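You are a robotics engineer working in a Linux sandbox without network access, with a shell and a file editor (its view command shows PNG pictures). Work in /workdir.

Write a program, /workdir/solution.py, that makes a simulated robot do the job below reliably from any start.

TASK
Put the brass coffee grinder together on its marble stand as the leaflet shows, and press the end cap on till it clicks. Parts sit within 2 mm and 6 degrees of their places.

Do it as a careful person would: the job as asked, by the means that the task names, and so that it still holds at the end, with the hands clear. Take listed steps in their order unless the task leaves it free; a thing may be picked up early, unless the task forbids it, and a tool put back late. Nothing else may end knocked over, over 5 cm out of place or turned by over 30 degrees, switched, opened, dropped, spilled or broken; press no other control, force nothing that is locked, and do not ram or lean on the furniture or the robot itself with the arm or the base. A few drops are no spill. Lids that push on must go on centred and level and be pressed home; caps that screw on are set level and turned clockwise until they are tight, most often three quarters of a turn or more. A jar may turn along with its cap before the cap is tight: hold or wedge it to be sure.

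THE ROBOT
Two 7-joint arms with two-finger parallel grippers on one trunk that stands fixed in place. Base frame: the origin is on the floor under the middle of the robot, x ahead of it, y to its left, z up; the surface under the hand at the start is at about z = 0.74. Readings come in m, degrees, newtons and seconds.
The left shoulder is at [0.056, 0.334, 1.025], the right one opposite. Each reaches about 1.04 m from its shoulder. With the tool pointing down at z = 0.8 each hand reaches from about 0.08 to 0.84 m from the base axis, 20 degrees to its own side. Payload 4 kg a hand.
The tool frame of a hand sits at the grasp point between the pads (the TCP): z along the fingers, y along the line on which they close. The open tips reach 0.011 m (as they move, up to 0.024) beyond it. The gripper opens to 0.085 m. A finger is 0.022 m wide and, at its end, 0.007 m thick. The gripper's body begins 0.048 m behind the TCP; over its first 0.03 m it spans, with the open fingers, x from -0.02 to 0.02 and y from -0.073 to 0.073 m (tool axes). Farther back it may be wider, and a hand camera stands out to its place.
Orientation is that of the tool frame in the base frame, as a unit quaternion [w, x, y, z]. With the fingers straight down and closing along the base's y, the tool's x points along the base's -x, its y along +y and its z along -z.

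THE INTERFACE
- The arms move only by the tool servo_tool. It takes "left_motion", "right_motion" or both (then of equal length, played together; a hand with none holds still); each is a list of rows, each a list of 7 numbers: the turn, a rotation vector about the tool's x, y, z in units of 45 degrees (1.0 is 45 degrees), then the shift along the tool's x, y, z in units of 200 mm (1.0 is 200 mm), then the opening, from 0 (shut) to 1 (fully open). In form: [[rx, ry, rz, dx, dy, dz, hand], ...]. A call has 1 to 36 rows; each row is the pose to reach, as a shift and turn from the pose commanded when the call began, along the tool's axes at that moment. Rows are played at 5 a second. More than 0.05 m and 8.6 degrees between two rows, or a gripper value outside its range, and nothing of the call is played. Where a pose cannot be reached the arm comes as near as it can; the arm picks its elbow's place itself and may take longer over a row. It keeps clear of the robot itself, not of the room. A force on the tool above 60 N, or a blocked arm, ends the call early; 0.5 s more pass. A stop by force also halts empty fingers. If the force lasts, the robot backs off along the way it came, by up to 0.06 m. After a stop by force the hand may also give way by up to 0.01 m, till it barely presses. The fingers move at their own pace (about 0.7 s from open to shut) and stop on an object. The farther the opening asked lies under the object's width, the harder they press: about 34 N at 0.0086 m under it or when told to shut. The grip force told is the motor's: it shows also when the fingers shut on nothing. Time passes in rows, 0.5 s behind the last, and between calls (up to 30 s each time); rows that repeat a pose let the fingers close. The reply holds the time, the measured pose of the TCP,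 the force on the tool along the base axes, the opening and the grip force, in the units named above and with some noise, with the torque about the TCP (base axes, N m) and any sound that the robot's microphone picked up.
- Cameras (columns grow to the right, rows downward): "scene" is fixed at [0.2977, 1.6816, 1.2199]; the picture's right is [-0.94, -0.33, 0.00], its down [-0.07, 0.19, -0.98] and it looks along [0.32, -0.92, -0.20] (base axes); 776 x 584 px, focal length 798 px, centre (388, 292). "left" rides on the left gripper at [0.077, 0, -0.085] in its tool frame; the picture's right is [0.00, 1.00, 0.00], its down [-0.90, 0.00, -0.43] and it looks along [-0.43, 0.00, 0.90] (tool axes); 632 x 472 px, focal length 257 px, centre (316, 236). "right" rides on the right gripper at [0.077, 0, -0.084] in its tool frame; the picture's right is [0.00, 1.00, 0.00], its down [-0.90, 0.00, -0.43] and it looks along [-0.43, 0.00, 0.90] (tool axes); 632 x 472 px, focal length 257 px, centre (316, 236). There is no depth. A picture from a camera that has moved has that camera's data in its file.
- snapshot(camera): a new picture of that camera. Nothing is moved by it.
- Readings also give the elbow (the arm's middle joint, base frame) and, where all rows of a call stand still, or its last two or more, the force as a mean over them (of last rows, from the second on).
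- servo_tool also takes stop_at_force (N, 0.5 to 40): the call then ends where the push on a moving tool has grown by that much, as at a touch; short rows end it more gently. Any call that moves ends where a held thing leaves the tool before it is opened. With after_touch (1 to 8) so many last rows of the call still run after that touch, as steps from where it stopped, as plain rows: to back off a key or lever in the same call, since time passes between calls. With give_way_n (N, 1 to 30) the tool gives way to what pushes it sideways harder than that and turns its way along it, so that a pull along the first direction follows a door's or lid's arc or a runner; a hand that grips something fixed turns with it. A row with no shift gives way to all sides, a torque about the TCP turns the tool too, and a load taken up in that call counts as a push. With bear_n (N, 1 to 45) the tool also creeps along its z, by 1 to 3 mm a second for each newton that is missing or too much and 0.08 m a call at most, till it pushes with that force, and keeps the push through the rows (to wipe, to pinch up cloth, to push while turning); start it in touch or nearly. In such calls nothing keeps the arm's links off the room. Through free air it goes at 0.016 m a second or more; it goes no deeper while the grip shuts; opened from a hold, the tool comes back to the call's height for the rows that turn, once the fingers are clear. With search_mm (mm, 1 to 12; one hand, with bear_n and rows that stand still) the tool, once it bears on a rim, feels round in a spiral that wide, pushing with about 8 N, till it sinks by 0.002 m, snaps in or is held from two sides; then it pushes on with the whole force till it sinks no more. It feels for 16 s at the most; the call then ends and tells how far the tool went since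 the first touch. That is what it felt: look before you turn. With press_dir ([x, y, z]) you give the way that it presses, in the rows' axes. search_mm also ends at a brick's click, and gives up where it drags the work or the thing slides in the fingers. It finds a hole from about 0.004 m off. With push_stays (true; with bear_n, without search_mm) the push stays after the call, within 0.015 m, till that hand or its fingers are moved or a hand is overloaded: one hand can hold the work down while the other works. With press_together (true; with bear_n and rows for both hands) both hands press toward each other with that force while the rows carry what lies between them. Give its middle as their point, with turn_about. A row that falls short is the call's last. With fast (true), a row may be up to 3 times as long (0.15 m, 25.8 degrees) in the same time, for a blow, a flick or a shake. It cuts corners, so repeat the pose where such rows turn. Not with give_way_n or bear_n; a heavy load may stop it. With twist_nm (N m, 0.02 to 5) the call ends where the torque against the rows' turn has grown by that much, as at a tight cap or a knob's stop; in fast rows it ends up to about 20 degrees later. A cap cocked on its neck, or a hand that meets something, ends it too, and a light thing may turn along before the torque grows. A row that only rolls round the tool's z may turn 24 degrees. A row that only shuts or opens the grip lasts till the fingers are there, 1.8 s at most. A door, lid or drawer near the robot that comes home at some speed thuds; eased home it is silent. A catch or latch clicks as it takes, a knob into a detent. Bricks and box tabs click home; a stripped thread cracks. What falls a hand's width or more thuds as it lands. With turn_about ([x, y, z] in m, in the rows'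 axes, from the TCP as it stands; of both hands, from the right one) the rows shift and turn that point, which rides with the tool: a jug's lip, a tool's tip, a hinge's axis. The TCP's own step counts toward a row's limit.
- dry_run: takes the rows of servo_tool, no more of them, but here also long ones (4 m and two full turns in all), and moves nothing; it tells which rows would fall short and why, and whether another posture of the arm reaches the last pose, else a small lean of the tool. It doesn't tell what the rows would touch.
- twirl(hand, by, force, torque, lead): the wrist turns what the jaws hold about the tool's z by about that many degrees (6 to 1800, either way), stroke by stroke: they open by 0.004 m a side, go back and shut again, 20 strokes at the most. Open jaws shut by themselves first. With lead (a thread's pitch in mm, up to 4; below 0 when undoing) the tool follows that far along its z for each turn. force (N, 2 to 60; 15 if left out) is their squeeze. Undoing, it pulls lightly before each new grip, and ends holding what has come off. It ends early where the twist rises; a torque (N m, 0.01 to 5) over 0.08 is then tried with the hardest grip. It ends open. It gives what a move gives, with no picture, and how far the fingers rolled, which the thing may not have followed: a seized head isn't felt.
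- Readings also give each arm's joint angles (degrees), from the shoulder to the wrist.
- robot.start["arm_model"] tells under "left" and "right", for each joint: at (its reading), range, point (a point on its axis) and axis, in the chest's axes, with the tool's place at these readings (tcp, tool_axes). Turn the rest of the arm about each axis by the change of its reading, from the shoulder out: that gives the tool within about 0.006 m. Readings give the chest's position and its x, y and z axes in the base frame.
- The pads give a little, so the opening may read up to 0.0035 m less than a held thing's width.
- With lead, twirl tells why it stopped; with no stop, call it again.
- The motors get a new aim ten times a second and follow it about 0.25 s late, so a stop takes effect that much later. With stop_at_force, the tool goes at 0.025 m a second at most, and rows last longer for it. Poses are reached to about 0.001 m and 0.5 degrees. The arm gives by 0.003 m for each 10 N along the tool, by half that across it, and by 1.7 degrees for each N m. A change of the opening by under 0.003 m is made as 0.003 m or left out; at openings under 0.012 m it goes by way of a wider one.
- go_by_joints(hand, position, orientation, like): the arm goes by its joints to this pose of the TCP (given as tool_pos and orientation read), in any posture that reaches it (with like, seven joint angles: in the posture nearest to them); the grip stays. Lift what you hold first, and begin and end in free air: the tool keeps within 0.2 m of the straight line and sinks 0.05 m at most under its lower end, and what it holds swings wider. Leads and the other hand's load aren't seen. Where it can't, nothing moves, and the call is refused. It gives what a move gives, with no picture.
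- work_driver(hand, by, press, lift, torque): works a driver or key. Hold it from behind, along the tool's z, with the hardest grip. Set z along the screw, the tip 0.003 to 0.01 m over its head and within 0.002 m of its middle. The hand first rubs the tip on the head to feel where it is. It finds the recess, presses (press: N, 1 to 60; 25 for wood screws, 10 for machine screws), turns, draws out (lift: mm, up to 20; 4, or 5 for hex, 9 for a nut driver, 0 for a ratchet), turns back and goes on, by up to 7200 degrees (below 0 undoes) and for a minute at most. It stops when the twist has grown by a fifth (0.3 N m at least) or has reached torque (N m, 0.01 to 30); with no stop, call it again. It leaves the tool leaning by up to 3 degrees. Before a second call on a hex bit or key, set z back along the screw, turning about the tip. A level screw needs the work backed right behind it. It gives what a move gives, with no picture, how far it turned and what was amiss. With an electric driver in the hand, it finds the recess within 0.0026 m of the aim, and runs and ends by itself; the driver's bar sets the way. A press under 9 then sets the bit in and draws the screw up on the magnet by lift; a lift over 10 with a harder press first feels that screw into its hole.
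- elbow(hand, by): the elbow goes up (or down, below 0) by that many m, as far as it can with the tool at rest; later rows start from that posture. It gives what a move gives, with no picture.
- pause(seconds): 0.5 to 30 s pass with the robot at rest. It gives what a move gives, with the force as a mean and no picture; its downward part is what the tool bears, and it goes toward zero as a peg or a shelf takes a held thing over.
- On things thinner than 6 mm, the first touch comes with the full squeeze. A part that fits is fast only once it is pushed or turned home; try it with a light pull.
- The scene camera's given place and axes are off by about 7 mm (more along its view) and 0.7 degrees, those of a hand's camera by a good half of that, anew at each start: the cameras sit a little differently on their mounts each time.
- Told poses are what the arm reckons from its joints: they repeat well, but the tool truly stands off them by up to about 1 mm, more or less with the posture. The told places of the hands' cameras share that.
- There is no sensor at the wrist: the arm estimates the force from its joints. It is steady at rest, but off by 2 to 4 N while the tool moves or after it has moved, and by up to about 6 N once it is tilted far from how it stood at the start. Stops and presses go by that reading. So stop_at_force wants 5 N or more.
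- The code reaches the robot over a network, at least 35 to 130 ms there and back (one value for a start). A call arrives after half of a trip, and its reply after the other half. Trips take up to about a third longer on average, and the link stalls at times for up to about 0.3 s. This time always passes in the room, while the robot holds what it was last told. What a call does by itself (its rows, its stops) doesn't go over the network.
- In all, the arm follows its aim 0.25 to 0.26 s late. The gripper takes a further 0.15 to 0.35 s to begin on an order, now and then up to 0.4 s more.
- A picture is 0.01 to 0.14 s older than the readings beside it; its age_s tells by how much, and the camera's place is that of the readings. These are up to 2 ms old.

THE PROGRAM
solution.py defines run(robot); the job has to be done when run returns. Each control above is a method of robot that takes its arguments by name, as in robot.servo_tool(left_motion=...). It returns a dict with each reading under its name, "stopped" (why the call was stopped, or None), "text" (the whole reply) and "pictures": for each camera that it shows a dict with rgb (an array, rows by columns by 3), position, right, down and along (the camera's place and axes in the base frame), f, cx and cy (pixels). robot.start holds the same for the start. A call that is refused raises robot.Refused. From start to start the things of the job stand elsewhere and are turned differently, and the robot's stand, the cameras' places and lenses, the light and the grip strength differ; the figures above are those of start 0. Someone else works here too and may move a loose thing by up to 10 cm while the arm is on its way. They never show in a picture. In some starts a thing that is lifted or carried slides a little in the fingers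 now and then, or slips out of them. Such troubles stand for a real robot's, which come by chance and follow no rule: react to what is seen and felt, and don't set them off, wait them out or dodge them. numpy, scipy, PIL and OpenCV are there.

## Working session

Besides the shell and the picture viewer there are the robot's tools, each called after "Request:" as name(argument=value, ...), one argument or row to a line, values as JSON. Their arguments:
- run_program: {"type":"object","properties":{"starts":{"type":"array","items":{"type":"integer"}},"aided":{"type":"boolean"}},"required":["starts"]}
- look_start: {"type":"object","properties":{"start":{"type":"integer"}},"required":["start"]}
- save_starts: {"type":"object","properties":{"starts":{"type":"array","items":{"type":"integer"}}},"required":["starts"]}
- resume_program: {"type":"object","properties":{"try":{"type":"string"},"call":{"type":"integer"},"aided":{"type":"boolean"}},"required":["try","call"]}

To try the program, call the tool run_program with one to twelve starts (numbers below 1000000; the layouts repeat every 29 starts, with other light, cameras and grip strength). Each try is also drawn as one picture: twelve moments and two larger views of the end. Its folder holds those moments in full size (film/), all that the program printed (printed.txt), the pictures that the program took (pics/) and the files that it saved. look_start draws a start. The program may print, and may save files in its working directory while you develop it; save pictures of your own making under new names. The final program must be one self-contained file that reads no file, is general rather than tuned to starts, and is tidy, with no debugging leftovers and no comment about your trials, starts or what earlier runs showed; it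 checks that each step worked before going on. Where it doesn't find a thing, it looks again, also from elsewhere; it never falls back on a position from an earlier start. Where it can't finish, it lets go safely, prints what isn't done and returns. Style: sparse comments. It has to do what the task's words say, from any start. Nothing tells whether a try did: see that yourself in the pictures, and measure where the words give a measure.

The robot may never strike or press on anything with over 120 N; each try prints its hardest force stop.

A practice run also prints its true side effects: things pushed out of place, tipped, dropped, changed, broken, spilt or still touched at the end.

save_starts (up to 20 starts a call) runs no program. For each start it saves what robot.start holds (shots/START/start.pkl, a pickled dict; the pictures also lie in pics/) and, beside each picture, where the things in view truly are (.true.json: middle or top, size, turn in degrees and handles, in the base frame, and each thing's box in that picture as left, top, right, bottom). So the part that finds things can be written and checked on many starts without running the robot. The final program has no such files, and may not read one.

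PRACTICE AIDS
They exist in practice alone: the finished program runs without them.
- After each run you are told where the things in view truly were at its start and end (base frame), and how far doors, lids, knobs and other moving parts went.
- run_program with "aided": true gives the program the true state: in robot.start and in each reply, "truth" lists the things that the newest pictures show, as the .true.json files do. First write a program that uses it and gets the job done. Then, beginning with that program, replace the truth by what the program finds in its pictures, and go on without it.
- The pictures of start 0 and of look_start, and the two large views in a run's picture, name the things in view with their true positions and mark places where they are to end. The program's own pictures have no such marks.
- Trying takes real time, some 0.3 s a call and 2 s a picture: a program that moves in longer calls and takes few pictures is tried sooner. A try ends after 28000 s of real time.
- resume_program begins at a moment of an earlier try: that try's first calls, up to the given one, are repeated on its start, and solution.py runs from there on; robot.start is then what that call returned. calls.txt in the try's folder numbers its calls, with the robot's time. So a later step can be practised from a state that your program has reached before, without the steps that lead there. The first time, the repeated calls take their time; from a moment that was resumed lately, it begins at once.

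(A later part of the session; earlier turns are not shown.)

```bash
cd /workdir; python - <<'E'
import re
for l in open('runs/012_start20/printed.txt'):
    l=l.rstrip()
    if ' bear ' in l:
        h='right' if 'right_gripper_force: 3' in l else 'left'
        print(l[:22], re.findall(h+r'_(?:tool_pos|mean force|grip_width): [^|]*',l), re.findall(r'heard[^|]*|stopped[^|]*',l)); continue
    if 'cmp' in l and not '12' in l[:0]: 
        print(l[:130]); continue
    print(re.sub(r"'name'.*?'centre'|'size': \[.*?\],",'',l)[:210])
E
```

```text
[2 25s] ===== cup
[2 25s] plan cup left True 30.000000000198483 [-28.7   42.56 -25.    96.39 -17.04  50.08 -69.31]
[18 50s]   cmp guide [571.71 -60.03 783.14] held-guide [0.33 2.75 6.18] axis [ 0.17 -0.29] scores 0.64 0.51
[19 50s]   cmp guide [570.64 -59.66 781.19] held-guide [0.3  0.72 5.24] axis [0.15 3.92] scores 0.52 0.50
[19 50s] align [ 0.33  2.72 -1.29] 0.2810821921378049
[21 51s]   cmp guide [571.71 -60.   783.06] held-guide [ 0.28 -1.44  7.11] axis [-0.28  0.43] scores 0.63 0.52
[22 51s]   cmp guide [570.71 -59.65 781.28] held-guide [ 0.12 -0.64  6.39] axis [-0.04  2.71] scores 0.50 0.48
[22 51s] align [ 0.28 -1.42 -0.25] 0.5310312947826711
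[24 53s]   cmp guide [571.83 -59.9  783.09] held-guide [-0.16 -0.12  7.72] axis [ 0.   -0.07] scores 0.63 0.53
[25 53s]   cmp guide [570.64 -59.66 781.19] held-guide [-0.21 -1.32  6.51] axis [0.07 4.36] scores 0.52 0.50
[25 53s] align [-0.16 -0.13  0.11] 0.007586538562485176
[26 57s] left 0.6882418244168955 [ 0.9  0.6 -1.8]
[30 60s] released cup expected [571.83 -59.86 764.  ] truth {: [0.572, -0.058, 0.789],  'yaw': 128.0, 'tilt': 0, 'foot_top_z': [0.764, 0.814]} stand [0.572, -0.058, 0.767]
[30 60s] ===== black bearing
[30 60s] plan black bearing right True 30.000000000198483 [-12.55  70.99 -25.    33.16  -6.49  79.69 -85.21]
[50 84s]   cmp guide [571.37 -56.59 813.46] held-guide [ 2.31 -2.69  8.61] axis [-0.42  0.16] scores 0.53 0.47
[51 84s]   cmp guide [569.93 -61.82 812.9 ] held-guide [ 2.48 -2.92  9.91] axis [-0.08 -0.5 ] scores 0.55 0.44
[51 84s] align [ 2.45 -2.83  2.26] 0.1876915315294665
[54 86s]   cmp guide [571.35 -57.35 813.89] held-guide [0.18 0.4  6.17] axis [-0.04  0.51] scores 0.53 0.48
[55 86s]   cmp guide [569.87 -61.91 812.95] held-guide [0.17 0.41 7.37] axis [ 1.03 -0.67] scores 0.57 0.40
[55 86s] align [ 0.17  0.41 -0.23] 0.7574166746049693
[57 88s] left 0.673279153003771 [-2.7  0.1  1. ]
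[62 92s] released black bearing expected [571.87 -57.85 808.  ] truth {: [0.571, -0.058, 0.816],  'yaw': 150.0, 'tilt': 0, 'foot_top_z': [0.808, 0.824]} stand [0.572, -0.058, 0.767]
[62 92s] ===== spindle
[62 92s] plan spindle right True 60.00000000006615 [-30.71  69.53 -25.    54.25 -33.21  81.85 -61.13]
[82 112s]   cmp guide [571.71 -56.21 823.69] held-guide [-0.12 -0.58  6.44] axis [ 0.16 -0.93] scores 0.43 0.51
[83 112s]   cmp guide [569.67 -59.98 823.49] held-guide [-0.43 -2.41  7.29] axis [ 0.31 -0.5 ] scores 0.46 0.66
[83 112s] align [-0.08 -1.82 -0.13] 0.7069187982949577
[86 114s]   cmp guide [571.72 -56.71 823.88] held-guide [-0.08  1.04  6.97] axis [-0.03 -0.15] scores 0.42 0.51
[87 114s]   cmp guide [569.67 -59.97 823.52] held-guide [-0.42 -0.4   7.75] axis [0.15 0.19] scores 0.48 0.67
[87 114s] align [-0.06  0.15  0.36] 0.03533795311803609
[89 117s]   reply servo_tool stopped in row 10 (right hand): the force on the tool changed by as much as was asked; the commanded pose now lies on the row's line, as far along as the tool got [("right joints al
[90 118s] left 7.370570580197335 [1.2 0.9 0.8]
[91 120s] bear 15 cloc ['right_tool_pos: [0.5722, -0.0654, 0.8996] ', 'right_mean force: [-0.75, -1.43, 12.36] ', 'right_grip_width: 0.0075 '] []
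[91 120s] height [0.53 0.38 5.9 ]
[92 123s] bear 30 cloc ['right_tool_pos: [0.5721, -0.0651, 0.8937] ', 'right_mean force: [-1.98, -4.02, 25.28] ', 'right_grip_width: 0.0075 '] []
[92 123s] height [0.91 1.37 0.07]
[97 126s] released spindle expected [571.73 -57.78 810.  ] truth {: [0.572, -0.058, 0.884],  'yaw': -90.0, 'tilt': 0, 'foot_top_z': [0.81, 0.958]} stand [0.572, -0.058, 0.767]
[97 126s] ===== burr ring
[97 126s] plan burr ring left True 45.00000000011462 [ -9.98  79.47 -25.    24.69 -13.71 101.28 -60.2 ]
[116 154s]   cmp guide [570.86 -60.51 824.53] held-guide [0.46 2.58 6.67] axis [0.25 0.41] scores 0.53 0.48
[117 154s]   cmp guide [571.44 -57.19 823.11] held-guide [0.31 2.3  5.94] axis [1.18 1.77] scores 0.29 0.50
[117 154s] align [ 0.33  2.36 -0.69] 1.8554281038544764
[120 155s]   cmp guide [570.84 -60.63 824.4 ] held-guide [0.49 0.72 7.92] axis [-0.19 -0.95] scores 0.55 0.50
[121 155s]   cmp guide [571.4  -56.96 823.22] held-guide [-0.2  -0.31  6.38] axis [0.68 0.6 ] scores 0.28 0.48
[121 155s] align [-0.02 -0.16  0.15] 0.5956264203074262
[123 158s] left 0.4217003864774119 [ 0.4  2.  -3.2]
[128 161s] released burr ring expected [572.08 -58.45 820.  ] truth {: [0.572, -0.058, 0.832],  'yaw': 125.0, 'tilt': 0, 'foot_top_z': [0.82, 0.844]} stand [0.572, -0.058, 0.767]
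[128 161s] ===== barrel
[128 161s] plan barrel right True 60.00000000006615 [-26.67  73.77 -25.    51.47 -18.55  99.53 -46.35]
[147 187s]   cmp guide [572.2  -58.17 844.23] held-guide [-1.18 -0.76  7.37] axis [-0.55  1.15] scores 0.56 0.55
[148 187s]   cmp guide [571.44 -60.83 844.11] held-guide [-0.99 -1.01  8.54] axis [0.14 0.22] scores 0.53 0.60
[148 187s] align [-1.09 -1.04  0.96] 0.25878995713777375
[151 189s]   cmp guide [572.15 -58.01 844.3 ] held-guide [0.41 0.38 6.57] axis [-0.27  0.58] scores 0.56 0.54
[152 189s]   cmp guide [571.34 -60.78 844.15] held-guide [0.67 0.03 7.3 ] axis [ 0.08 -0.5 ] scores 0.53 0.60
[152 189s] align [ 0.53 -0.01 -0.07] 0.24084213872481935
[154 191s] left 0.5708965061124724 [ 1.2 -0.3  0.4]
[159 195s] released barrel expected [572.37 -58.74 838.  ] truth {: [0.573, -0.059, 0.869],  'yaw': -36.0, 'tilt': 0, 'foot_top_z': [0.838, 0.9]} stand [0.572, -0.058, 0.767]
[159 195s] ===== copper bearing
[159 195s] plan copper bearing left True 30.000000000198483 [ -4.28  68.04 -25.    40.43  -7.2   70.85 -92.84]
[178 216s]   cmp guide [571.55 -58.87 958.05] held-guide [0.48 0.55 7.52] axis [0.14 0.78] scores 0.57 0.45
[179 216s]   cmp guide [570.9  -53.75 957.91] held-guide [1.08 1.48 6.42] axis [-0.77 -1.17] scores 0.42 0.42
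[179 216s] align [ 0.91  1.26 -0.03] 0.7193323690530533
[182 218s]   cmp guide [570.99 -60.04 957.11] held-guide [0.1  1.13 8.07] axis [0.36 0.75] scores 0.59 0.44
[183 218s]   cmp guide [570.91 -53.68 957.96] held-guide [-0.14  0.79  6.33] axis [-0.34 -0.83] scores 0.43 0.37
[183 218s] align [-0.07  0.85  0.2 ] 0.29168077833875605
[186 219s]   cmp guide [571.37 -58.87 958.03] held-guide [ 0.08 -0.97  7.35] axis [0.8  1.11] scores 0.58 0.44
[187 219s]   cmp guide [570.9  -53.72 957.93] held-guide [ 0.54 -0.11  6.28] axis [0.58 0.05] scores 0.42 0.39
[187 219s] align [ 0.43 -0.4  -0.19] 0.8701400533100441
[189 227s] left 0.6649337057963748 [-0.3  1.2 -2.6]
[194 230s] released copper bearing expected [571.87 -57.99 894.  ] truth {: [0.572, -0.057, 0.902],  'yaw': 20.0, 'tilt': 0, 'foot_top_z': [0.894, 0.91]} stand [0.572, -0.058, 0.767]
[194 230s] ===== lid
[194 230s] plan lid right True 15.000000000427665 [-30.18  44.45 -25.    87.44   4.43  57.7  -66.82]
[213 251s]   cmp guide [570.58 -54.78 958.92] held-guide [ 1.41 -3.19  6.03] axis [-0.33  0.21] scores 0.30 0.55
[214 251s]   cmp guide [571.66 -60.31 958.02] held-guide [ 0.86 -2.44  9.2 ] axis [ 0.44 -0.84] scores 0.51 0.49
[214 251s] align [ 1.19 -2.84  0.61] 0.28200455924269885
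[217 252s]   cmp guide [572.46 -58.   957.96] held-guide [-1.17  2.82  7.11] axis [-0.33  0.16] scores 0.32 0.55
[218 252s]   cmp guide [571.7  -60.34 958.03] held-guide [-0.08  1.    8.95] axis [ 0.23 -0.56] scores 0.51 0.44
[218 252s] align [-0.77  2.2   1.03] 0.19473611131759638
[221 254s]   cmp guide [570.33 -54.99 958.92] held-guide [ 0.86 -2.25  4.7 ] axis [-0.16  0.72] scores 0.28 0.55
[222 254s]   cmp guide [571.88 -59.62 958.04] held-guide [ 0.5  -1.75  8.01] axis [0.39 0.1 ] scores 0.51 0.45
[222 254s] align [ 0.72 -2.03 -0.64] 0.40451548887103306
[225 255s]   cmp guide [572.46 -57.79 957.99] held-guide [-1.6   2.93  6.39] axis [-0.28  0.08] scores 0.28 0.55
[226 255s]   cmp guide [571.66 -60.32 958.02] held-guide [-0.46  1.04  8.46] axis [ 0.54 -1.17] scores 0.51 0.46
[226 255s] align [-1.18  2.29  0.43] 0.37173936492533116
[230 264s] left 0.7293261528369026 [-0.2  0.8  0.7]
[235 267s] released lid expected [572.45 -57.78 906.  ] truth {: [0.573, -0.058, 0.916],  'yaw': -48.0, 'tilt': 0, 'foot_top_z': [0.906, 0.927]} stand [0.572, -0.058, 0.767]
[235 267s] ===== red collar
[235 267s] plan red collar left True 30.000000000198483 [ -9.93  59.57 -25.    61.04  -1.88  81.32 -51.48]
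[254 288s]   cmp guide [571.63 -59.46 957.85] held-guide [0.6  1.44 6.57] axis [-0.22  0.49] scores 0.47 0.56
[255 288s]   cmp guide [572.36 -57.65 958.14] held-guide [0.45 1.25 6.19] axis [-0.2   0.44] scores 0.35 0.40
[255 288s] align [ 0.51  1.29 -0.62] 0.5351739843030782
[258 290s]   cmp guide [571.61 -59.48 957.94] held-guide [-0.02  0.07  6.94] axis [ 0.01 -0.09] scores 0.48 0.59
[259 290s]   cmp guide [572.38 -57.51 958.21] held-guide [-0.25 -0.25  6.55] axis [0.34 0.41] scores 0.37 0.44
[259 290s] align [-0.17 -0.17 -0.25] 0.34578009083695127
[261 295s] left 0.6766282308163564 [ 1.   1.6 -0.7]
[266 298s] released red collar expected [572.26 -58.37 927.  ] truth {: [0.573, -0.057, 0.931],  'yaw': -97.0, 'tilt': 0, 'foot_top_z': [0.927, 0.935]} stand [0.572, -0.058, 0.767]
[266 298s] ===== crank
[266 298s] plan crank left True 30.000000000198483 [ 32.34  41.88 -25.   106.42  58.27  57.81  38.86]
[285 328s]   cmp guide [572.01 -58.72 957.99] held-guide [-0.03  1.53  7.92] axis [-0.56 -0.31] scores 0.43 0.47
[286 328s]   cmp guide [571.64 -56.12 958.09] held-guide [-0.46 -0.17  4.21] axis [-0.15  0.79] scores 0.34 0.38
[286 328s] align [-0.29  0.66 -0.93] 0.4927450062603382
[289 329s]   cmp guide [571.82 -58.7  958.  ] held-guide [0.55 0.98 8.59] axis [ 0.16 -0.58] scores 0.41 0.47
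[290 329s]   cmp guide [572.86 -57.94 958.88] held-guide [ 0.06 -0.48  4.54] axis [0.71 0.85] scores 0.33 0.39
[290 329s] align [ 0.29  0.16 -0.44] 0.5035084229048034
[292 334s] left 0.6164214042066826 [ 0.8  0.9 -0.9]
[297 337s] released crank expected [572.11 -57.82 936.  ] truth {: [0.572, -0.091, 0.948],  'yaw': -91.0, 'tilt': 5, 'foot_top_z': [0.93, 0.966]} stand [0.572, -0.058, 0.767]
[297 337s] ===== end cap
[297 337s] plan end cap right True 0.00011459665254114654 [-16.06  60.89 -25.    47.49  22.45  75.22 -47.73]
[314 362s]   cmp guide [573.41 -58.71 958.78] held-guide [-0.6   1.58  5.76] axis [0.6  0.01] scores 0.26 0.40
[315 362s]   cmp guide [566.93 -62.58 956.4 ] held-guide [-3.11  4.2   9.09] axis [0.26 0.33] scores 0.00 0.00
[315 362s] align [-0.6   1.58 -1.24] 0.5997782953470486
[317 363s]   cmp guide [572.66 -58.37 957.21] held-guide [ 0.05 -1.05  8.51] axis [-0.02 -0.27] scores 0.35 0.38
[318 363s]   cmp guide [566.93 -62.58 956.4 ] held-guide [-2.44  1.46 11.31] axis [ 0.08 -0.37] scores 0.00 0.00
[318 363s] align [ 0.05 -1.05  1.51] 0.2749642508128434
[320 365s]   cmp guide [573.31 -58.5  958.81] held-guide [-0.54  0.4   5.81] axis [ 0.31 -0.44] scores 0.25 0.38
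[321 365s]   cmp guide [566.93 -62.58 956.4 ] held-guide [-3.36  3.26  9.35] axis [ 0.02 -0.17] scores 0.00 0.00
[321 365s] align [-0.54  0.4  -1.19] 0.5355234927014617
[322 368s] cap touch 0.005219355757533455 [-1.5  1.   5.4]
[323 370s]   reply servo_tool None [("right joints allow a turn about the tool's z of", [130.0, -280.0]), ('heard', 'snap')]
[323 370s] bear 15 clo ['right_tool_pos: [0.5754, -0.0587, 0.9745] ', 'right_mean force: [-2.97, 0.4, 12.84] ', 'right_grip_width: 0.0157 '] ['heard: snap']
[323 370s] height [ 1.21  0.97 -3.42]
[324 372s] bear 30 clo ['right_tool_pos: [0.5762, -0.0581, 0.9711] ', 'right_mean force: [-3.03, 0.49, 26.84] ', 'right_grip_width: 0.0157 '] []
[324 372s] height [ 2.34  1.57 -6.82]
[325 374s] bear 45 clo ['right_tool_pos: [0.5765, -0.0576, 0.9707] ', 'right_mean force: [-4.31, -0.58, 42.55] ', 'right_grip_width: 0.0157 '] []
[325 374s] height [ 2.79  2.14 -7.22]
[329 379s] released end cap expected [573.31 -58.5  948.  ] truth {: [0.574, -0.058, 0.958],  'yaw': -72.0, 'tilt': 1, 'foot_top_z': [0.949, 0.967]} stand [0.572, -0.058, 0.767]
cpu 23.01242097
```

View /workdir/runs/012_start20/film.png

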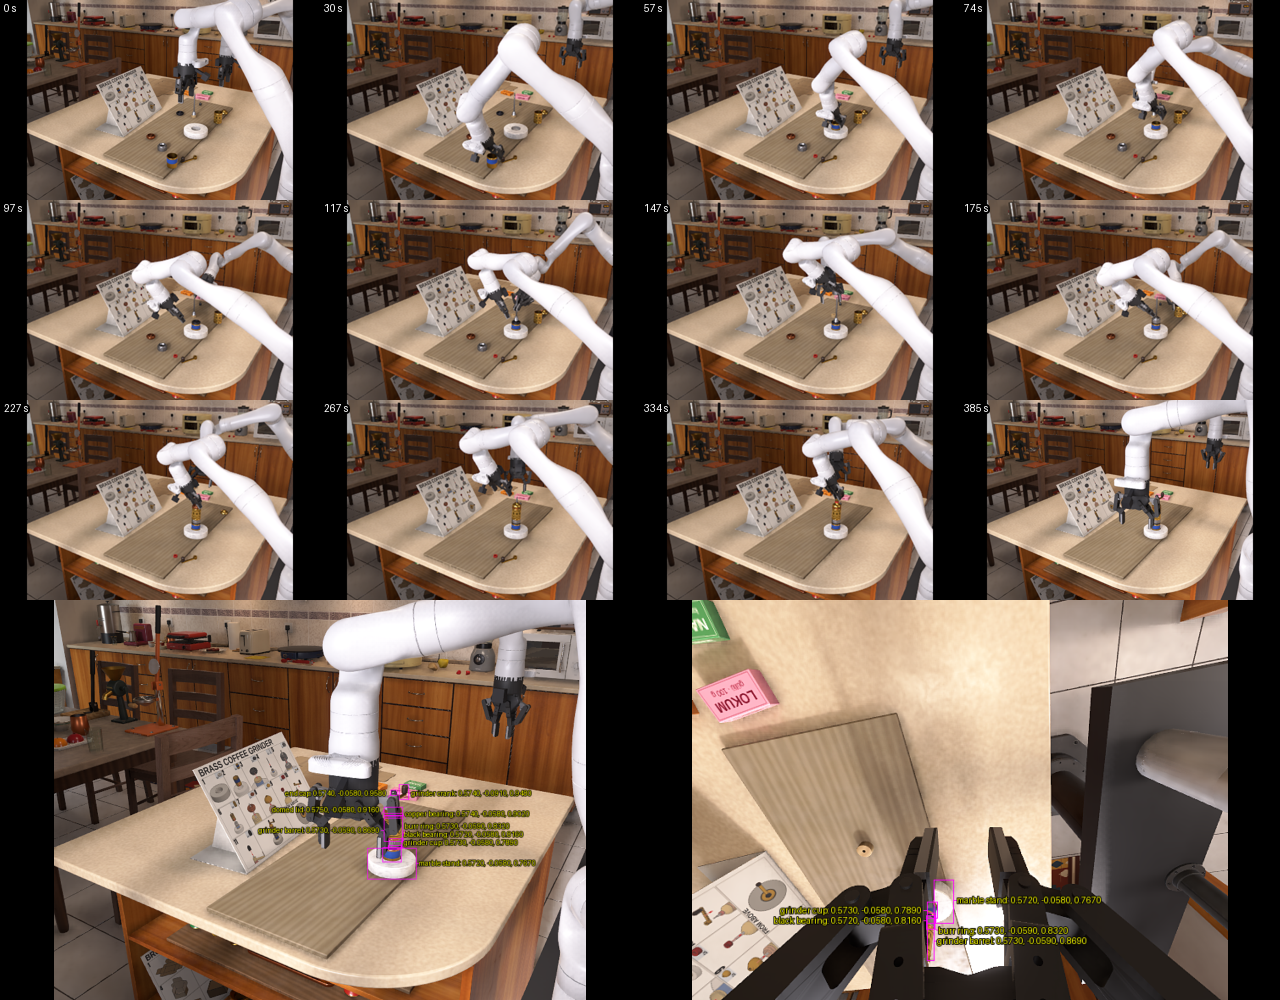

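```bash
cd /workdir && ls && wc -l src/*.py && cat build.sh && cat src/a_geom.py src/b_view.py src/c_shapes.py
```

```text
aid.py
base.py
build.sh
dev.py
ed.py
ex1.py
ex2.py
ex3.py
grip.pkl
kin.py
learn_grip.py
meas.py
mock.py
mont.py
pics
runs
shots
solution.py
src
start0
t1.py
t10.py
t2.py
t3.py
t4.py
t5.py
t6.py
t7.py
t8.py
t9.py
tab.py
   98 src/a_geom.py
   82 src/b_view.py
  139 src/c_shapes.py
   89 src/d_parts.py
  118 src/e_fit.py
  119 src/f_arm.py
  226 src/g_rig.py
  147 src/h_plan.py
    7 src/i_find.py
  284 src/j_job.py
 1309 total
#!/bin/bash
# build.sh [final|log|aided]
cd /workdir
python - "$1" <<'P'
import glob,sys
s='\n\n'.join(open(f).read().strip('\n')+'\n' for f in sorted(glob.glob('src/[a-z]_*.py')))
if sys.argv[1]!='final': s+=f"\n\nAIDED = {sys.argv[1]=='aided'}\n"+open('aid.py').read()
open('solution.py','w').write(s); compile(s,'solution.py','exec'); print(s.count('\n'),'lines')
P
"""Assembles the brass coffee grinder on its marble stand.

Each hand camera is calibrated on its own fingers. Parts are found by colour and measured by
fitting their outlines; one hand sets a part while both cameras compare it with its seat.
"""
import itertools

import cv2
import numpy as np
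from scipy.spatial.transform import Rotation

MM = 0.001
EX, EY, EZ = np.eye(3)
TOOL_DOWN = np.diag([-1.0, 1.0, -1.0])


class Trouble(Exception):
    """A step did not work."""


def unit(v):
    return v / (np.linalg.norm(v, axis=-1, keepdims=True) + 1e-12)


def turn(rotvec):
    return Rotation.from_rotvec(rotvec).as_matrix()


def rotvec(R):
    return Rotation.from_matrix(R).as_rotvec()


def spin(axis, degrees):
    return turn(np.multiply.outer(np.radians(degrees), axis))


def angle(a, b):
    return float(np.degrees(np.arccos(np.clip(unit(a) @ unit(b), -1, 1))))


def swing(a, b):
    """The shortest turn that takes direction a to direction b."""
    axis = np.cross(a, b)
    return spin(unit(axis) if np.linalg.norm(axis) > 1e-9 else EX, angle(a, b))


def bearing(v):
    return float(np.degrees(np.arctan2(v[1], v[0])))


def wrap(degrees, period=360):
    return (degrees + period / 2) % period - period / 2


def flat(v):
    return v * [1, 1, 0]


def toward(heading):
    return spin(EZ, heading) @ EX


def leaning(heading, lean):
    """Tool axes with the fingers leaning out toward the heading, the camera behind them."""
    return spin(EZ, heading) @ spin(EY, -lean) @ TOOL_DOWN


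class Pose:
    def __init__(self, p=(0, 0, 0), R=np.eye(3)):
        self.p, self.R = np.array(p, float), np.array(R, float)

    def __matmul__(self, other):
        return Pose(self.to_world(other.p), self.R @ other.R)

    def __add__(self, shift):
        return Pose(self.p + shift, self.R)

    def inverse(self):
        return Pose(-self.p @ self.R, self.R.T)

    def to_world(self, points):
        return points @ self.R.T + self.p

    def to_local(self, points):
        return (points - self.p) @ self.R

    def blend(self, other, t):
        return Pose(self.p + t * (other.p - self.p), self.R @ turn(t * rotvec(self.R.T @ other.R)))

    @property
    def axis(self):
        return self.R[:, 2]

    @property
    def tilt(self):
        return angle(self.axis, EZ)


# Pictures and outline fitting

class View:
    """A picture with its camera's pose and whatever of the hands hides things in it."""

    def __init__(self, picture, camera, hands=()):
        self.rgb = np.ascontiguousarray(picture["rgb"][..., :3])
        self.f = picture["f"]
        self.centre = np.array([picture["cx"], picture["cy"]]) - 0.5
        self.camera, self.hands = camera, list(hands)
        self.smooth = cv2.GaussianBlur(self.rgb.astype(np.float32), (0, 0), 0.6)
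        self.fields = {0: self.edge_field()}

    def edge_field(self):
        """Edge direction as a doubled angle, of length one on a clear edge."""
        mix = np.array([[0.35, 0.4, 0.25], [1.2, -1.2, 0], [0.4, 0.6, -1.0]], np.float32)
        level = cv2.GaussianBlur(self.smooth, (0, 0), 4) + 12
        gx = cv2.Scharr(self.smooth, -1, 1, 0, scale=1 / 32) / level @ mix.T
        gy = cv2.Scharr(self.smooth, -1, 0, 1, scale=1 / 32) / level @ mix.T
        xx, yy, xy = (gx * gx).sum(2), (gy * gy).sum(2), (gx * gy).sum(2)
        nearby = cv2.GaussianBlur(cv2.dilate(xx + yy, np.ones((3, 3))), (0, 0), 1.0)
        return np.dstack([xx - yy, 2 * xy]) / (nearby + 0.04 ** 2)[..., None]

    def field(self, blur):
        if blur not in self.fields:
            self.fields[blur] = cv2.GaussianBlur(self.fields[0], (0, 0), blur)
        return self.fields[blur]

    def project(self, points):
        d = self.camera.to_local(points)
        return d[..., :2] / np.maximum(d[..., 2:], 1e-3) * self.f + self.centre

    def rays(self, uv):
        d = (np.asarray(uv, float) - self.centre) / self.f
        return unit(np.concatenate([d, np.ones_like(d[..., :1])], -1) @ self.camera.R.T)

    def on_level(self, uv, z):
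        d = self.rays(uv)
        return self.camera.p + d * ((z - self.camera.p[2]) / np.minimum(d[..., 2:], -1e-3))

    def frames(self, uv, margin=3):
        return ((uv > margin) & (uv < np.array(self.rgb.shape[1::-1]) - margin)).all(-1)

    def edge_strength(self, uv, normals, blur=0):
        e = sample(self.field(blur), uv)
        nx, ny = normals[..., 0], normals[..., 1]
        return e[..., 0] * (nx * nx - ny * ny) + e[..., 1] * (2 * nx * ny)

    def nearest_edges(self, uv, normals, reach):
        """For each point, the offset along its normal to a like edge, and that edge's strength."""
        steps = np.arange(-reach - 0.5, reach + 0.75, 0.5)
        s = self.edge_strength(uv[:, None] + steps[:, None] * normals[:, None], normals[:, None])
        mid = s[:, 1:-1]
        peaks = np.where((mid >= s[:, :-2]) & (mid >= s[:, 2:]), mid, 0)
        k = (peaks * np.exp(-(steps[1:-1] / reach) ** 2)).argmax(1)
        i = np.arange(len(uv))
        before, after = s[i, k], s[i, k + 2]
        vertex = 0.25 * (before - after) / np.minimum(before + after - 2 * mid[i, k], -1e-6)
        return steps[k + 1] + np.clip(vertex, -0.25, 0.25), np.clip(peaks[i, k], 0, 1)


def sample(image, uv):
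    grid = np.ascontiguousarray(uv.reshape(-1, uv.shape[-2], 2), np.float32)
    out = cv2.remap(image, grid, None, cv2.INTER_LINEAR)
    return out.reshape(uv.shape[:-1] + image.shape[2:])


def normals_of(uv, uv_ahead):
    return unit(uv_ahead - uv)[..., ::-1] * [1, -1]


def robust_step(J, offsets, weights, scale, pull):
    """One least-squares step in units of the prior's spread; pull is the way back to the prior."""
    step = np.zeros(J.shape[1])
    for k in (2.0, 1.4, 1.0):
        w = weights / (1 + ((offsets - J @ step) / (k * scale)) ** 2)
        w = w / (4 * scale) ** 2
        H = (J.T * w) @ J + np.eye(len(step))
        step = np.linalg.solve(H, (J.T * w) @ offsets + pull)
    return step


# Shapes, given in mm

class Lathe:
    """A solid of revolution; its (radius, height) profile runs anticlockwise."""
    CELL = 0.2 * MM

    def __init__(self, profile, painted=(), at=(0, 0, 0)):
        self.profile, self.at = np.array(profile, float) * MM, np.array(at, float) * MM
        self.painted = np.array(painted, float).reshape(-1, 2) * MM
        self.sides = np.roll(self.profile, -1, 0) - self.profile
        self.faces = unit(self.sides)[:, ::-1] * [1, -1]
        radius, (low, high) = self.profile[:, 0].max(), (self.profile[:, 1].min(), self.profile[:, 1].max())
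        self.centre = self.at + [0, 0, (low + high) / 2]
        self.half = np.array([radius, radius, (high - low) / 2])
        self.section = np.zeros((int(high / self.CELL) + 4, int(radius / self.CELL) + 3), np.uint8)
        cv2.fillPoly(self.section, [np.round(self.profile / self.CELL + [0, 1]).astype(np.int32)], 1)
        self.section = cv2.erode(self.section, np.ones((3, 3)))

    def contains(self, points):
        d = (points - self.at) / self.CELL
        row = np.clip(d[..., 2] + 1.5, 0, self.section.shape[0] - 1).astype(int)
        column = np.minimum(np.hypot(d[..., 0], d[..., 1]) + 0.5, self.section.shape[1] - 1).astype(int)
        return self.section[row, column] > 0

    def outline(self, eye, spacing):
        """Points, tangents and weights of the rims and flanks that may show from the eye."""
        eye = eye - self.at
        reach, azimuth = np.hypot(*eye[:2]) + 1e-9, np.arctan2(eye[1], eye[0])
        rims = [(v, self.faces[i - 1], self.faces[i]) for i, v in enumerate(self.profile) if v[0] > 0]
        rims += [(v, EX[:2], EX[:2]) for v in self.painted]
        out = []
        for (r, z), a, b in rims:
            phi = np.linspace(0, 2 * np.pi, 2 * int(np.pi * r / spacing + 5), endpoint=False)
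            ahead, above = reach * np.cos(phi) - r, eye[2] - z
            front_a, front_b = a[0] * ahead + a[1] * above > 0, b[0] * ahead + b[1] * above > 0
            crease = 0.6 if a @ b > 0.999 else 0.5 * np.sqrt(min(1, 1 - a @ b))
            weight = np.where(front_a & front_b, crease, 1.0 * (front_a != front_b))
            c, s = np.cos(phi + azimuth), np.sin(phi + azimuth)
            out.append(np.c_[r * c, r * s, z + 0 * c, -s, c, 0 * c, weight])
        for (r, z), side, face in zip(self.profile, self.sides, self.faces):
            count = int(np.hypot(*side) / spacing + 0.5)
            cosine = (r - face[1] * (eye[2] - z) / face[0]) / reach if abs(face[0]) > 0.05 else 2
            if count and abs(cosine) < 1 and r + side[0] / 2 > 0:
                t = (np.arange(count)[:, None] + 0.5) / count
                for phi in azimuth + np.arccos(cosine) * np.array([-1, 1]):
                    plane = np.array([[np.cos(phi), np.sin(phi), 0], EZ])
                    out.append(np.c_[([r, z] + t * side) @ plane, np.tile(unit(side) @ plane, (count, 1)), 1 + 0 * t])
        out = np.vstack(out)
        out[:, :3] += self.at
        return out

    def hull(self, spacing):
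        """Points on the outer faces and rims."""
        out = []
        for start, side, face in zip(self.profile, self.sides, self.faces):
            steps = np.linspace(0, 1, int(np.hypot(*side) / spacing + 2))[:, None]
            for r, z in start + steps * side if face[0] > -0.01 else []:
                phi = np.linspace(0, 2 * np.pi, int(2 * np.pi * r / spacing + 4), endpoint=False)
                out.append(np.c_[r * np.cos(phi), r * np.sin(phi), z + 0 * phi])
        return np.unique(np.vstack(out).round(6), axis=0) + self.at


class Block:
    def __init__(self, low, high):
        low, high = np.array(low, float) * MM, np.array(high, float) * MM
        self.centre, self.half = (low + high) / 2, np.abs(high - low) / 2

    def contains(self, points):
        return (np.abs(points - self.centre) < self.half - 0.2 * MM).all(-1)

    def outline(self, eye, spacing):
        out = []
        for k, sa, sb in itertools.product(range(3), (-1, 1), (-1, 1)):
            along, a, b = np.eye(3)[k], np.eye(3)[k - 1] * sa, np.eye(3)[k - 2] * sb
            middle = self.centre + (a + b) * self.half
            fronts = int((eye - middle) @ a > 0) + int((eye - middle) @ b > 0)
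            count = max(1, int(2 * self.half[k] / spacing))
            t = (2 * np.arange(count)[:, None] + 1) / count - 1
            out.append(np.c_[middle + t * along * self.half, np.tile(along, (count, 1)), (0, 1, 0.5)[fronts] + 0 * t])
        return np.vstack(out)

    def hull(self, spacing):
        return box_edges(self.centre, self.half, spacing)


def box_edges(centre, half, spacing):
    """Points along the edges of a box."""
    out = []
    for k in range(3):
        spans = [np.linspace(-1, 1, int(2 * half[k] / spacing + 2)) if i == k else (-1, 1) for i in range(3)]
        out.append(np.array(list(itertools.product(*spans))))
    return centre + half * np.vstack(out)


def box_gap(points, centres, halves, far=0.05):
    """The least distance between points and boxes, negative inside, and no more than far."""
    low, high = (centres - halves).min(0) - far, (centres + halves).max(0) + far
    d = np.abs(points[((points > low) & (points < high)).all(1), None] - centres) - halves
    depth = d.max(2)
    d = d[depth < min(far, max(0, depth.min(initial=far)) * 1.8 + 1e-9)]
    return (np.linalg.norm(np.maximum(d, 0), axis=1) + np.minimum(d.max(1), 0)).min(initial=far)


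def box_span(origin, directions, centre, half):
    """Where rays enter and leave a box, in lengths of their directions."""
    inverse = 1 / np.where(np.abs(directions) < 1e-9, 1e-9, directions)
    a, b = (centre - half - origin) * inverse, (centre + half - origin) * inverse
    return np.minimum(a, b).max(-1), np.maximum(a, b).min(-1)


class Shape:
    """A part in its own frame: z up its axis, the origin at its foot."""

    def __init__(self, name, *solids, spacing=4):
        self.name, self.solids = name, solids
        self.radius = solids[0].half[0]
        self.height = max(s.centre[2] + s.half[2] for s in solids)
        self.middle = np.array([0, 0, self.height / 2])
        self.hull = np.vstack([s.hull(spacing * MM) for s in solids])
        self.boxes = np.array([s.centre for s in solids]), np.array([s.half for s in solids])

    def hides(self, points, eye):
        hidden = np.zeros(len(points), bool)
        rays = unit(eye - points)
        for solid in self.solids:
            enter, leave = box_span(points, rays, solid.centre, solid.half)
            enter = np.maximum(enter, 0.4 * MM)
            met = np.flatnonzero((leave > enter) & ~hidden)
            if len(met):
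                t = enter[met, None] + (leave - enter)[met, None] * np.linspace(0, 1, 40) ** 1.5
                hidden[met] = solid.contains(points[met, None] + t[..., None] * rays[met, None]).any(1)
        return hidden

    def outline(self, eye, spacing):
        out = np.vstack([s.outline(eye, spacing) for s in self.solids])
        out = out[out[:, 6] > 0.1]
        return out[~self.hides(out[:, :3], eye)]
```

```bash
cd /workdir && cat src/d_parts.py src/e_fit.py
```

```text
def bearing_solids(bore):
    rim = Lathe([(16, 0), (18.2, 0), (19.2, 1), (19.2, 6), (23, 6), (23, 12), (19.2, 12), (19.2, 15.2),
                 (18.4, 16), (16, 16)])
    return rim, Lathe([(bore, 0), (7.5, 0), (7.5, 16), (bore + 1.4, 16), (bore, 14.6)])


STAND = Shape("marble stand", Lathe(
    [(0, 0), (62, 0), (62, 27), (59.5, 30), (25.3, 30), (23.4, 28), (23.4, 12), (0, 12)]))
CUP = Shape("cup", Lathe(
    [(0, 0), (21, 0), (23, 2.5), (23, 50), (20, 50), (20, 3), (0, 3)], painted=[(23, 23.5), (23, 44.5)]))
BLACK = Shape("black bearing", *bearing_solids(3.6))
SPINDLE = Shape("spindle", Lathe(
    [(0, 0), (1.8, 0), (3, 1.2), (3, 14), (13, 14), (6, 34), (4, 35), (4, 126), (2.5, 126), (2.5, 147),
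     (1.5, 148), (0, 148)]), Block((-2.8, -2.8, 126), (2.8, 2.8, 138.5)))
RING = Shape("burr ring", Lathe(
    [(20, 0), (22.8, 0), (22.8, 18), (18.8, 18), (18.8, 24), (14.5, 24), (10.5, 18), (14.5, 3.5), (20, 3.5)]))
BARREL = Shape("barrel", Lathe([(20, 0), (23, 0), (23, 62), (20, 62)]))
COPPER = Shape("copper bearing", *bearing_solids(4.6))
LID = Shape("lid", Lathe(
    [(20, 0), (23, 0), (23, 4.5), (20, 11), (14.5, 15.5), (9.3, 18), (9.3, 20), (8, 21), (4.5, 21), (4.5, 15),
     (20, 6)]))
COLLAR = Shape("red collar", Lathe([(5.7, 0), (9.3, 0), (9.3, 8), (4.5, 8), (4.5, 1.2)]))
CRANK = Shape("crank", Lathe([(3.5, 0), (9, 0), (9, 10), (3.5, 10)]), Block((7, -5, 0), (72, 5, 3)),
              Lathe([(0, 3), (6, 3), (8, 10), (8, 24), (4, 29), (0, 29)], at=(65, 0, 0)))
CAP = Shape("end cap", Lathe([(2.6, 0), (7.8, 0), (7.8, 12), (4, 18), (0, 18), (0, 10), (2.6, 10)]))
ORDER = [STAND, CUP, BLACK, SPINDLE, RING, BARREL, COPPER, LID, COLLAR, CRANK, CAP]
BOARD = Shape("board", Block((-165, -415, 0), (165, 415, 12)))
HOLDER = Shape("holder", Lathe([(3.5, 0), (16, 0), (16, 15), (3.5, 15)]))
TABLE = 0.74
FULL_OPEN = 0.085


class Step:
    """How a part is taken and where it goes. Lengths in mm; seat and entry count from the stand's foot.

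    band: the stretch of its axis that can be gripped; lowest: how far down the pads may reach
    when it is seated; entry: the height of its foot when it first meets the guide; drop: how far
    over its seat it is let go; period: after how many degrees it looks the same.
    """

    def __init__(self, part, width, band, lowest, guide, seat, entry, drop=0.5, period=0, lean=30):
        self.part, self.guide, self.period, self.lean = part, guide, period, lean
        self.width, self.band, self.lowest = width * MM, np.array(band) * MM, lowest * MM
        self.seat, self.entry, self.drop = seat * MM, entry * MM, drop * MM
        self.wide = min(FULL_OPEN, self.width + 0.026)


STEPS = [
    Step(CUP, 46, (24, 50), 20, STAND, 12, 30),
    Step(BLACK, 46, (6, 12), 4.5, CUP, 56, 62, drop=2),
    Step(SPINDLE, 8, (70, 110), 60, BLACK, 58, 72, period=90, lean=45),
    Step(RING, 46, (0, 18), 1.5, BLACK, 68, 72),
    Step(BARREL, 46, (20, 58), 10, RING, 86, 92, lean=45),
    Step(COPPER, 46, (6, 12), 4.5, SPINDLE, 142, 206, drop=2),
    Step(LID, 46, (0, 4.5), 1, SPINDLE, 154, 206, lean=10),
    Step(COLLAR, 18.6, (0, 8), 1, SPINDLE, 175, 206),
    Step(CRANK, 18, (0, 10), 1, SPINDLE, 184, 206, period=360),
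    Step(CAP, 15.6, (0, 12), 2, SPINDLE, 196, 206, lean=0)]

# Straight edges of one open finger and the palm, in the tool frame
FINGER_EDGES = np.array([
    [[-11, 42.5, 7.5], [-11, 42.5, -25.5]], [[6.6, 42.5, 11], [-4.6, 42.5, 11]],
    [[9.47, 42.83, 9.25], [9.72, 49.45, 9.03]], [[11, 48.75, 5.8], [11, 48.88, -25.2]],
    [[11, 43.7, 6.3], [11, 43.7, -25.3]], [[11, 44.7, -26.45], [11, 48.9, -26.5]],
    [[16.66, 28.71, -49.53], [17.2, 19.45, -60.34]], [[17.05, 37.7, -57.06], [16.96, 30.33, -65.72]],
    [[10.11, 8.02, -48.29], [10.19, 14.97, -48.32]], [[10.3, 0.6, -50.29], [10.13, 5.81, -48.84]],
    [[11.84, 73.19, -42.65], [11.91, 71.8, -53.08]]]) * MM
MOUNT = Pose([0.0768, 0, -0.0845], spin(EY, -25.46) @ spin(EZ, 90))


def fingertip(width):
    """How far the pads reach beyond the TCP at this opening."""
    return np.sqrt(0.0572 ** 2 - (width / 2 - 0.005) ** 2) - 0.0322


def hand_boxes(width):
    """The hand as boxes in the tool frame (centres, half sizes); the first two are the pads."""
    y, z = width / 2 / MM, fingertip(width) / MM
    finger = [(-11, 11, y, y + 7, z - 37.5, z), (-8, 8, y + 7, y + 13, z - 38, z - 4),
              (-19.5, 19.5, y + 1, y + 16, z - 52, z - 37), (-14, 14, y + 10, y + 32, z - 60, z - 38),
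              (-19.5, 19.5, 0.5 * y + 3, 0.7 * y + 42, -92, z - 52)]
    boxes = [b for x0, x1, y0, y1, z0, z1 in finger for b in ((x0, x1, y0, y1, z0, z1), (x0, x1, -y1, -y0, z0, z1))]
    boxes += [(-11, 11, -30, 30, -70, -48), (-19.5, 19.5, -40, 40, -100, -66), (-38, 38, -38, 38, -200, -100),
              (-45, 45, -45, 45, -330, -200), (-53, -30, -18, 18, -119, -83), (30, 76, -46, 46, -166, -140),
              (30, 70, -5, 5, -124, -100), (66, 97, -12, 12, -113, -82)]
    boxes = np.array(boxes).reshape(-1, 3, 2) * MM
    return boxes.mean(2), (boxes[..., 1] - boxes[..., 0]) / 2


def calibrate(views):
    """The camera's true place on its hand, from pictures of the open fingers."""
    t = np.linspace(0, 1, 10)[:, None]
    edges = np.vstack([FINGER_EDGES, FINGER_EDGES * [1, -1, 1]])
    points = np.vstack([a + t * (b - a) for a, b in edges])
    ahead = points + np.repeat(unit(edges[:, 1] - edges[:, 0]), len(t), 0) * 1e-4
    spread = np.r_[4 * MM * np.ones(3), np.radians([0.3, 0.3, 0.3])]

    def mount(x):
        return MOUNT @ Pose(MOUNT.R.T @ (x * spread)[:3], turn((x * spread)[3:]))

    def project(x, p):
        d = mount(x).to_local(p)
        return d[..., :2] / d[..., 2:] * views[0].f + views[0].centre

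    x = np.zeros(6)
    shifts = np.array(list(itertools.product(*[np.arange(-12, 12.1, 1.25)] * 2, range(-14, 15, 2)))) * MM
    normals = normals_of(project(x, points), project(x, ahead))
    uv = project(x, points[::2] - shifts[:, None])
    x[:3] = shifts[sum(v.edge_strength(uv, normals[::2], 2).mean(1) for v in views).argmax()] / spread[:3]
    for reach in (5, 3, 2, 2, 1.5, 1.5):
        uv = project(x, points)
        normals = normals_of(uv, project(x, ahead))
        J = np.stack([((project(x + 1e-3 * e, points) - uv) * normals).sum(1) * 1e3 for e in np.eye(6)], 1)
        offsets, strength = np.hstack([v.nearest_edges(uv, normals, reach) for v in views])
        weights = strength * np.tile(views[0].frames(uv), len(views))
        x = x + robust_step(np.tile(J, (len(views), 1)), offsets, weights, reach / 5, -x)
    return mount(x), float(np.mean(weights * (np.abs(offsets) < 0.6)))


def in_sight(view, points, others=()):
    """Which points lie in the picture with no hand or other thing before them."""
    seen = view.frames(view.project(points)) & (view.camera.to_local(points)[:, 2] > 0.02)
    for tool, width in view.hands:
        eye, (centres, halves) = tool.to_local(view.camera.p), hand_boxes(width)
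        own = np.linalg.norm(eye - MOUNT.p) < 0.03
        for centre, half in list(zip(centres, halves))[:12 if own else None]:
            enter, leave = box_span(eye, tool.to_local(points) - eye, centre, half + 0.3 * MM)
            seen &= ~((enter < leave) & (enter < 1) & (leave > 0))
    for shape, pose in others:
        seen[seen] = ~shape.hides(pose.to_local(points[seen]), pose.to_local(view.camera.p))
    return seen


def visible_outline(view, shape, pose, others=(), spacing=1.5):
    """World points, picture normals and weights of a part's outline."""
    eye = pose.to_local(view.camera.p)
    out = shape.outline(eye, spacing * np.linalg.norm(eye - shape.middle) / view.f)
    points, tangents = pose.to_world(out[:, :3]), out[:, 3:6] @ pose.R.T
    seen = in_sight(view, points, others)
    points, tangents = points[seen], tangents[seen]
    uv, ahead = view.project(points), view.project(points + 1e-4 * tangents)
    length = np.linalg.norm(ahead - uv, axis=1) * np.linalg.norm(points - view.camera.p, axis=1) / (1e-4 * view.f)
    return points, normals_of(uv, ahead), out[seen, 6] * np.minimum(length, 1)


def freedom(shift, tilt, yaw=0.0, axes=np.eye(3)):
    """The motions a fit may use, one spread each: shifts (mm) and turns (degrees) along the axes."""
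    spreads = np.r_[np.ones(3) * shift * MM, np.radians(np.r_[np.ones(2) * tilt, yaw])]
    return (np.kron(np.eye(2), axes.T) * spreads[:, None])[spreads > 0]


def moved(pose, twist, pivot):
    R = turn(twist[3:])
    return Pose(pivot + R @ (pose.p - pivot) + twist[:3], R @ pose.R)


def support(views, shape, pose, others=()):
    """The share of the outline that lies on edges, for each view that shows enough of it."""
    shares = []
    for view in views:
        points, normals, weights = visible_outline(view, shape, pose, others)
        if weights.sum() > 8:
            offsets, strength = view.nearest_edges(view.project(points), normals, 1.5)
            shares.append(np.average(strength * np.exp(-(offsets / 1.2) ** 2), weights=weights))
    return shares


def fit(views, shape, pose, free, others=(), reaches=(4, 3, 2, 1.5), pivot=None, prior=None):
    """Pulls a part's outline onto the edges in the views; returns its pose."""
    pivot, prior = shape.middle if pivot is None else pivot, prior or pose
    off = np.r_[pose.to_world(pivot) - prior.to_world(pivot), rotvec(pose.R @ prior.R.T)]
    x = np.linalg.lstsq(free.T, off, rcond=None)[0]
    for reach in reaches:
        centre, rows = pose.to_world(pivot), []
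        for view in views:
            points, normals, weights = visible_outline(view, shape, pose, others)
            if len(points):
                uv = view.project(points)
                motion = free[:, None, :3] + np.cross(free[:, None, 3:], points - centre)
                J = ((view.project(points + 1e-3 * motion) - uv) * normals).sum(-1).T * 1e3
                offsets, strength = view.nearest_edges(uv, normals, reach)
                rows.append(np.c_[J, offsets, weights * strength])
        if not rows:
            break
        rows = np.vstack(rows)
        step = robust_step(rows[:, :-2], rows[:, -2], rows[:, -1], reach / 3, -x)
        x, pose = x + step, moved(pose, step @ free, centre)
    return pose


def slide(views, shape, pose, shifts, others=(), blur=1.0):
    """How well the outline meets edges at each of the shifts."""
    total, weight = np.zeros(len(shifts)), 1e-6
    for view in views:
        points, normals, weights = visible_outline(view, shape, pose, others, 2.5)
        if len(points):
            total += view.edge_strength(view.project(points + shifts[:, None]), normals, blur) @ weights
            weight += weights.sum()
    return total / weight


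def grid(half, step, axes=np.eye(3)):
    """Shifts within half (mm, for each axis) at the given step (mm)."""
    spans = [np.arange(-int(h / step), int(h / step) + 1) * step for h in half]
    return np.array(list(itertools.product(*spans))) * MM @ axes.T
```

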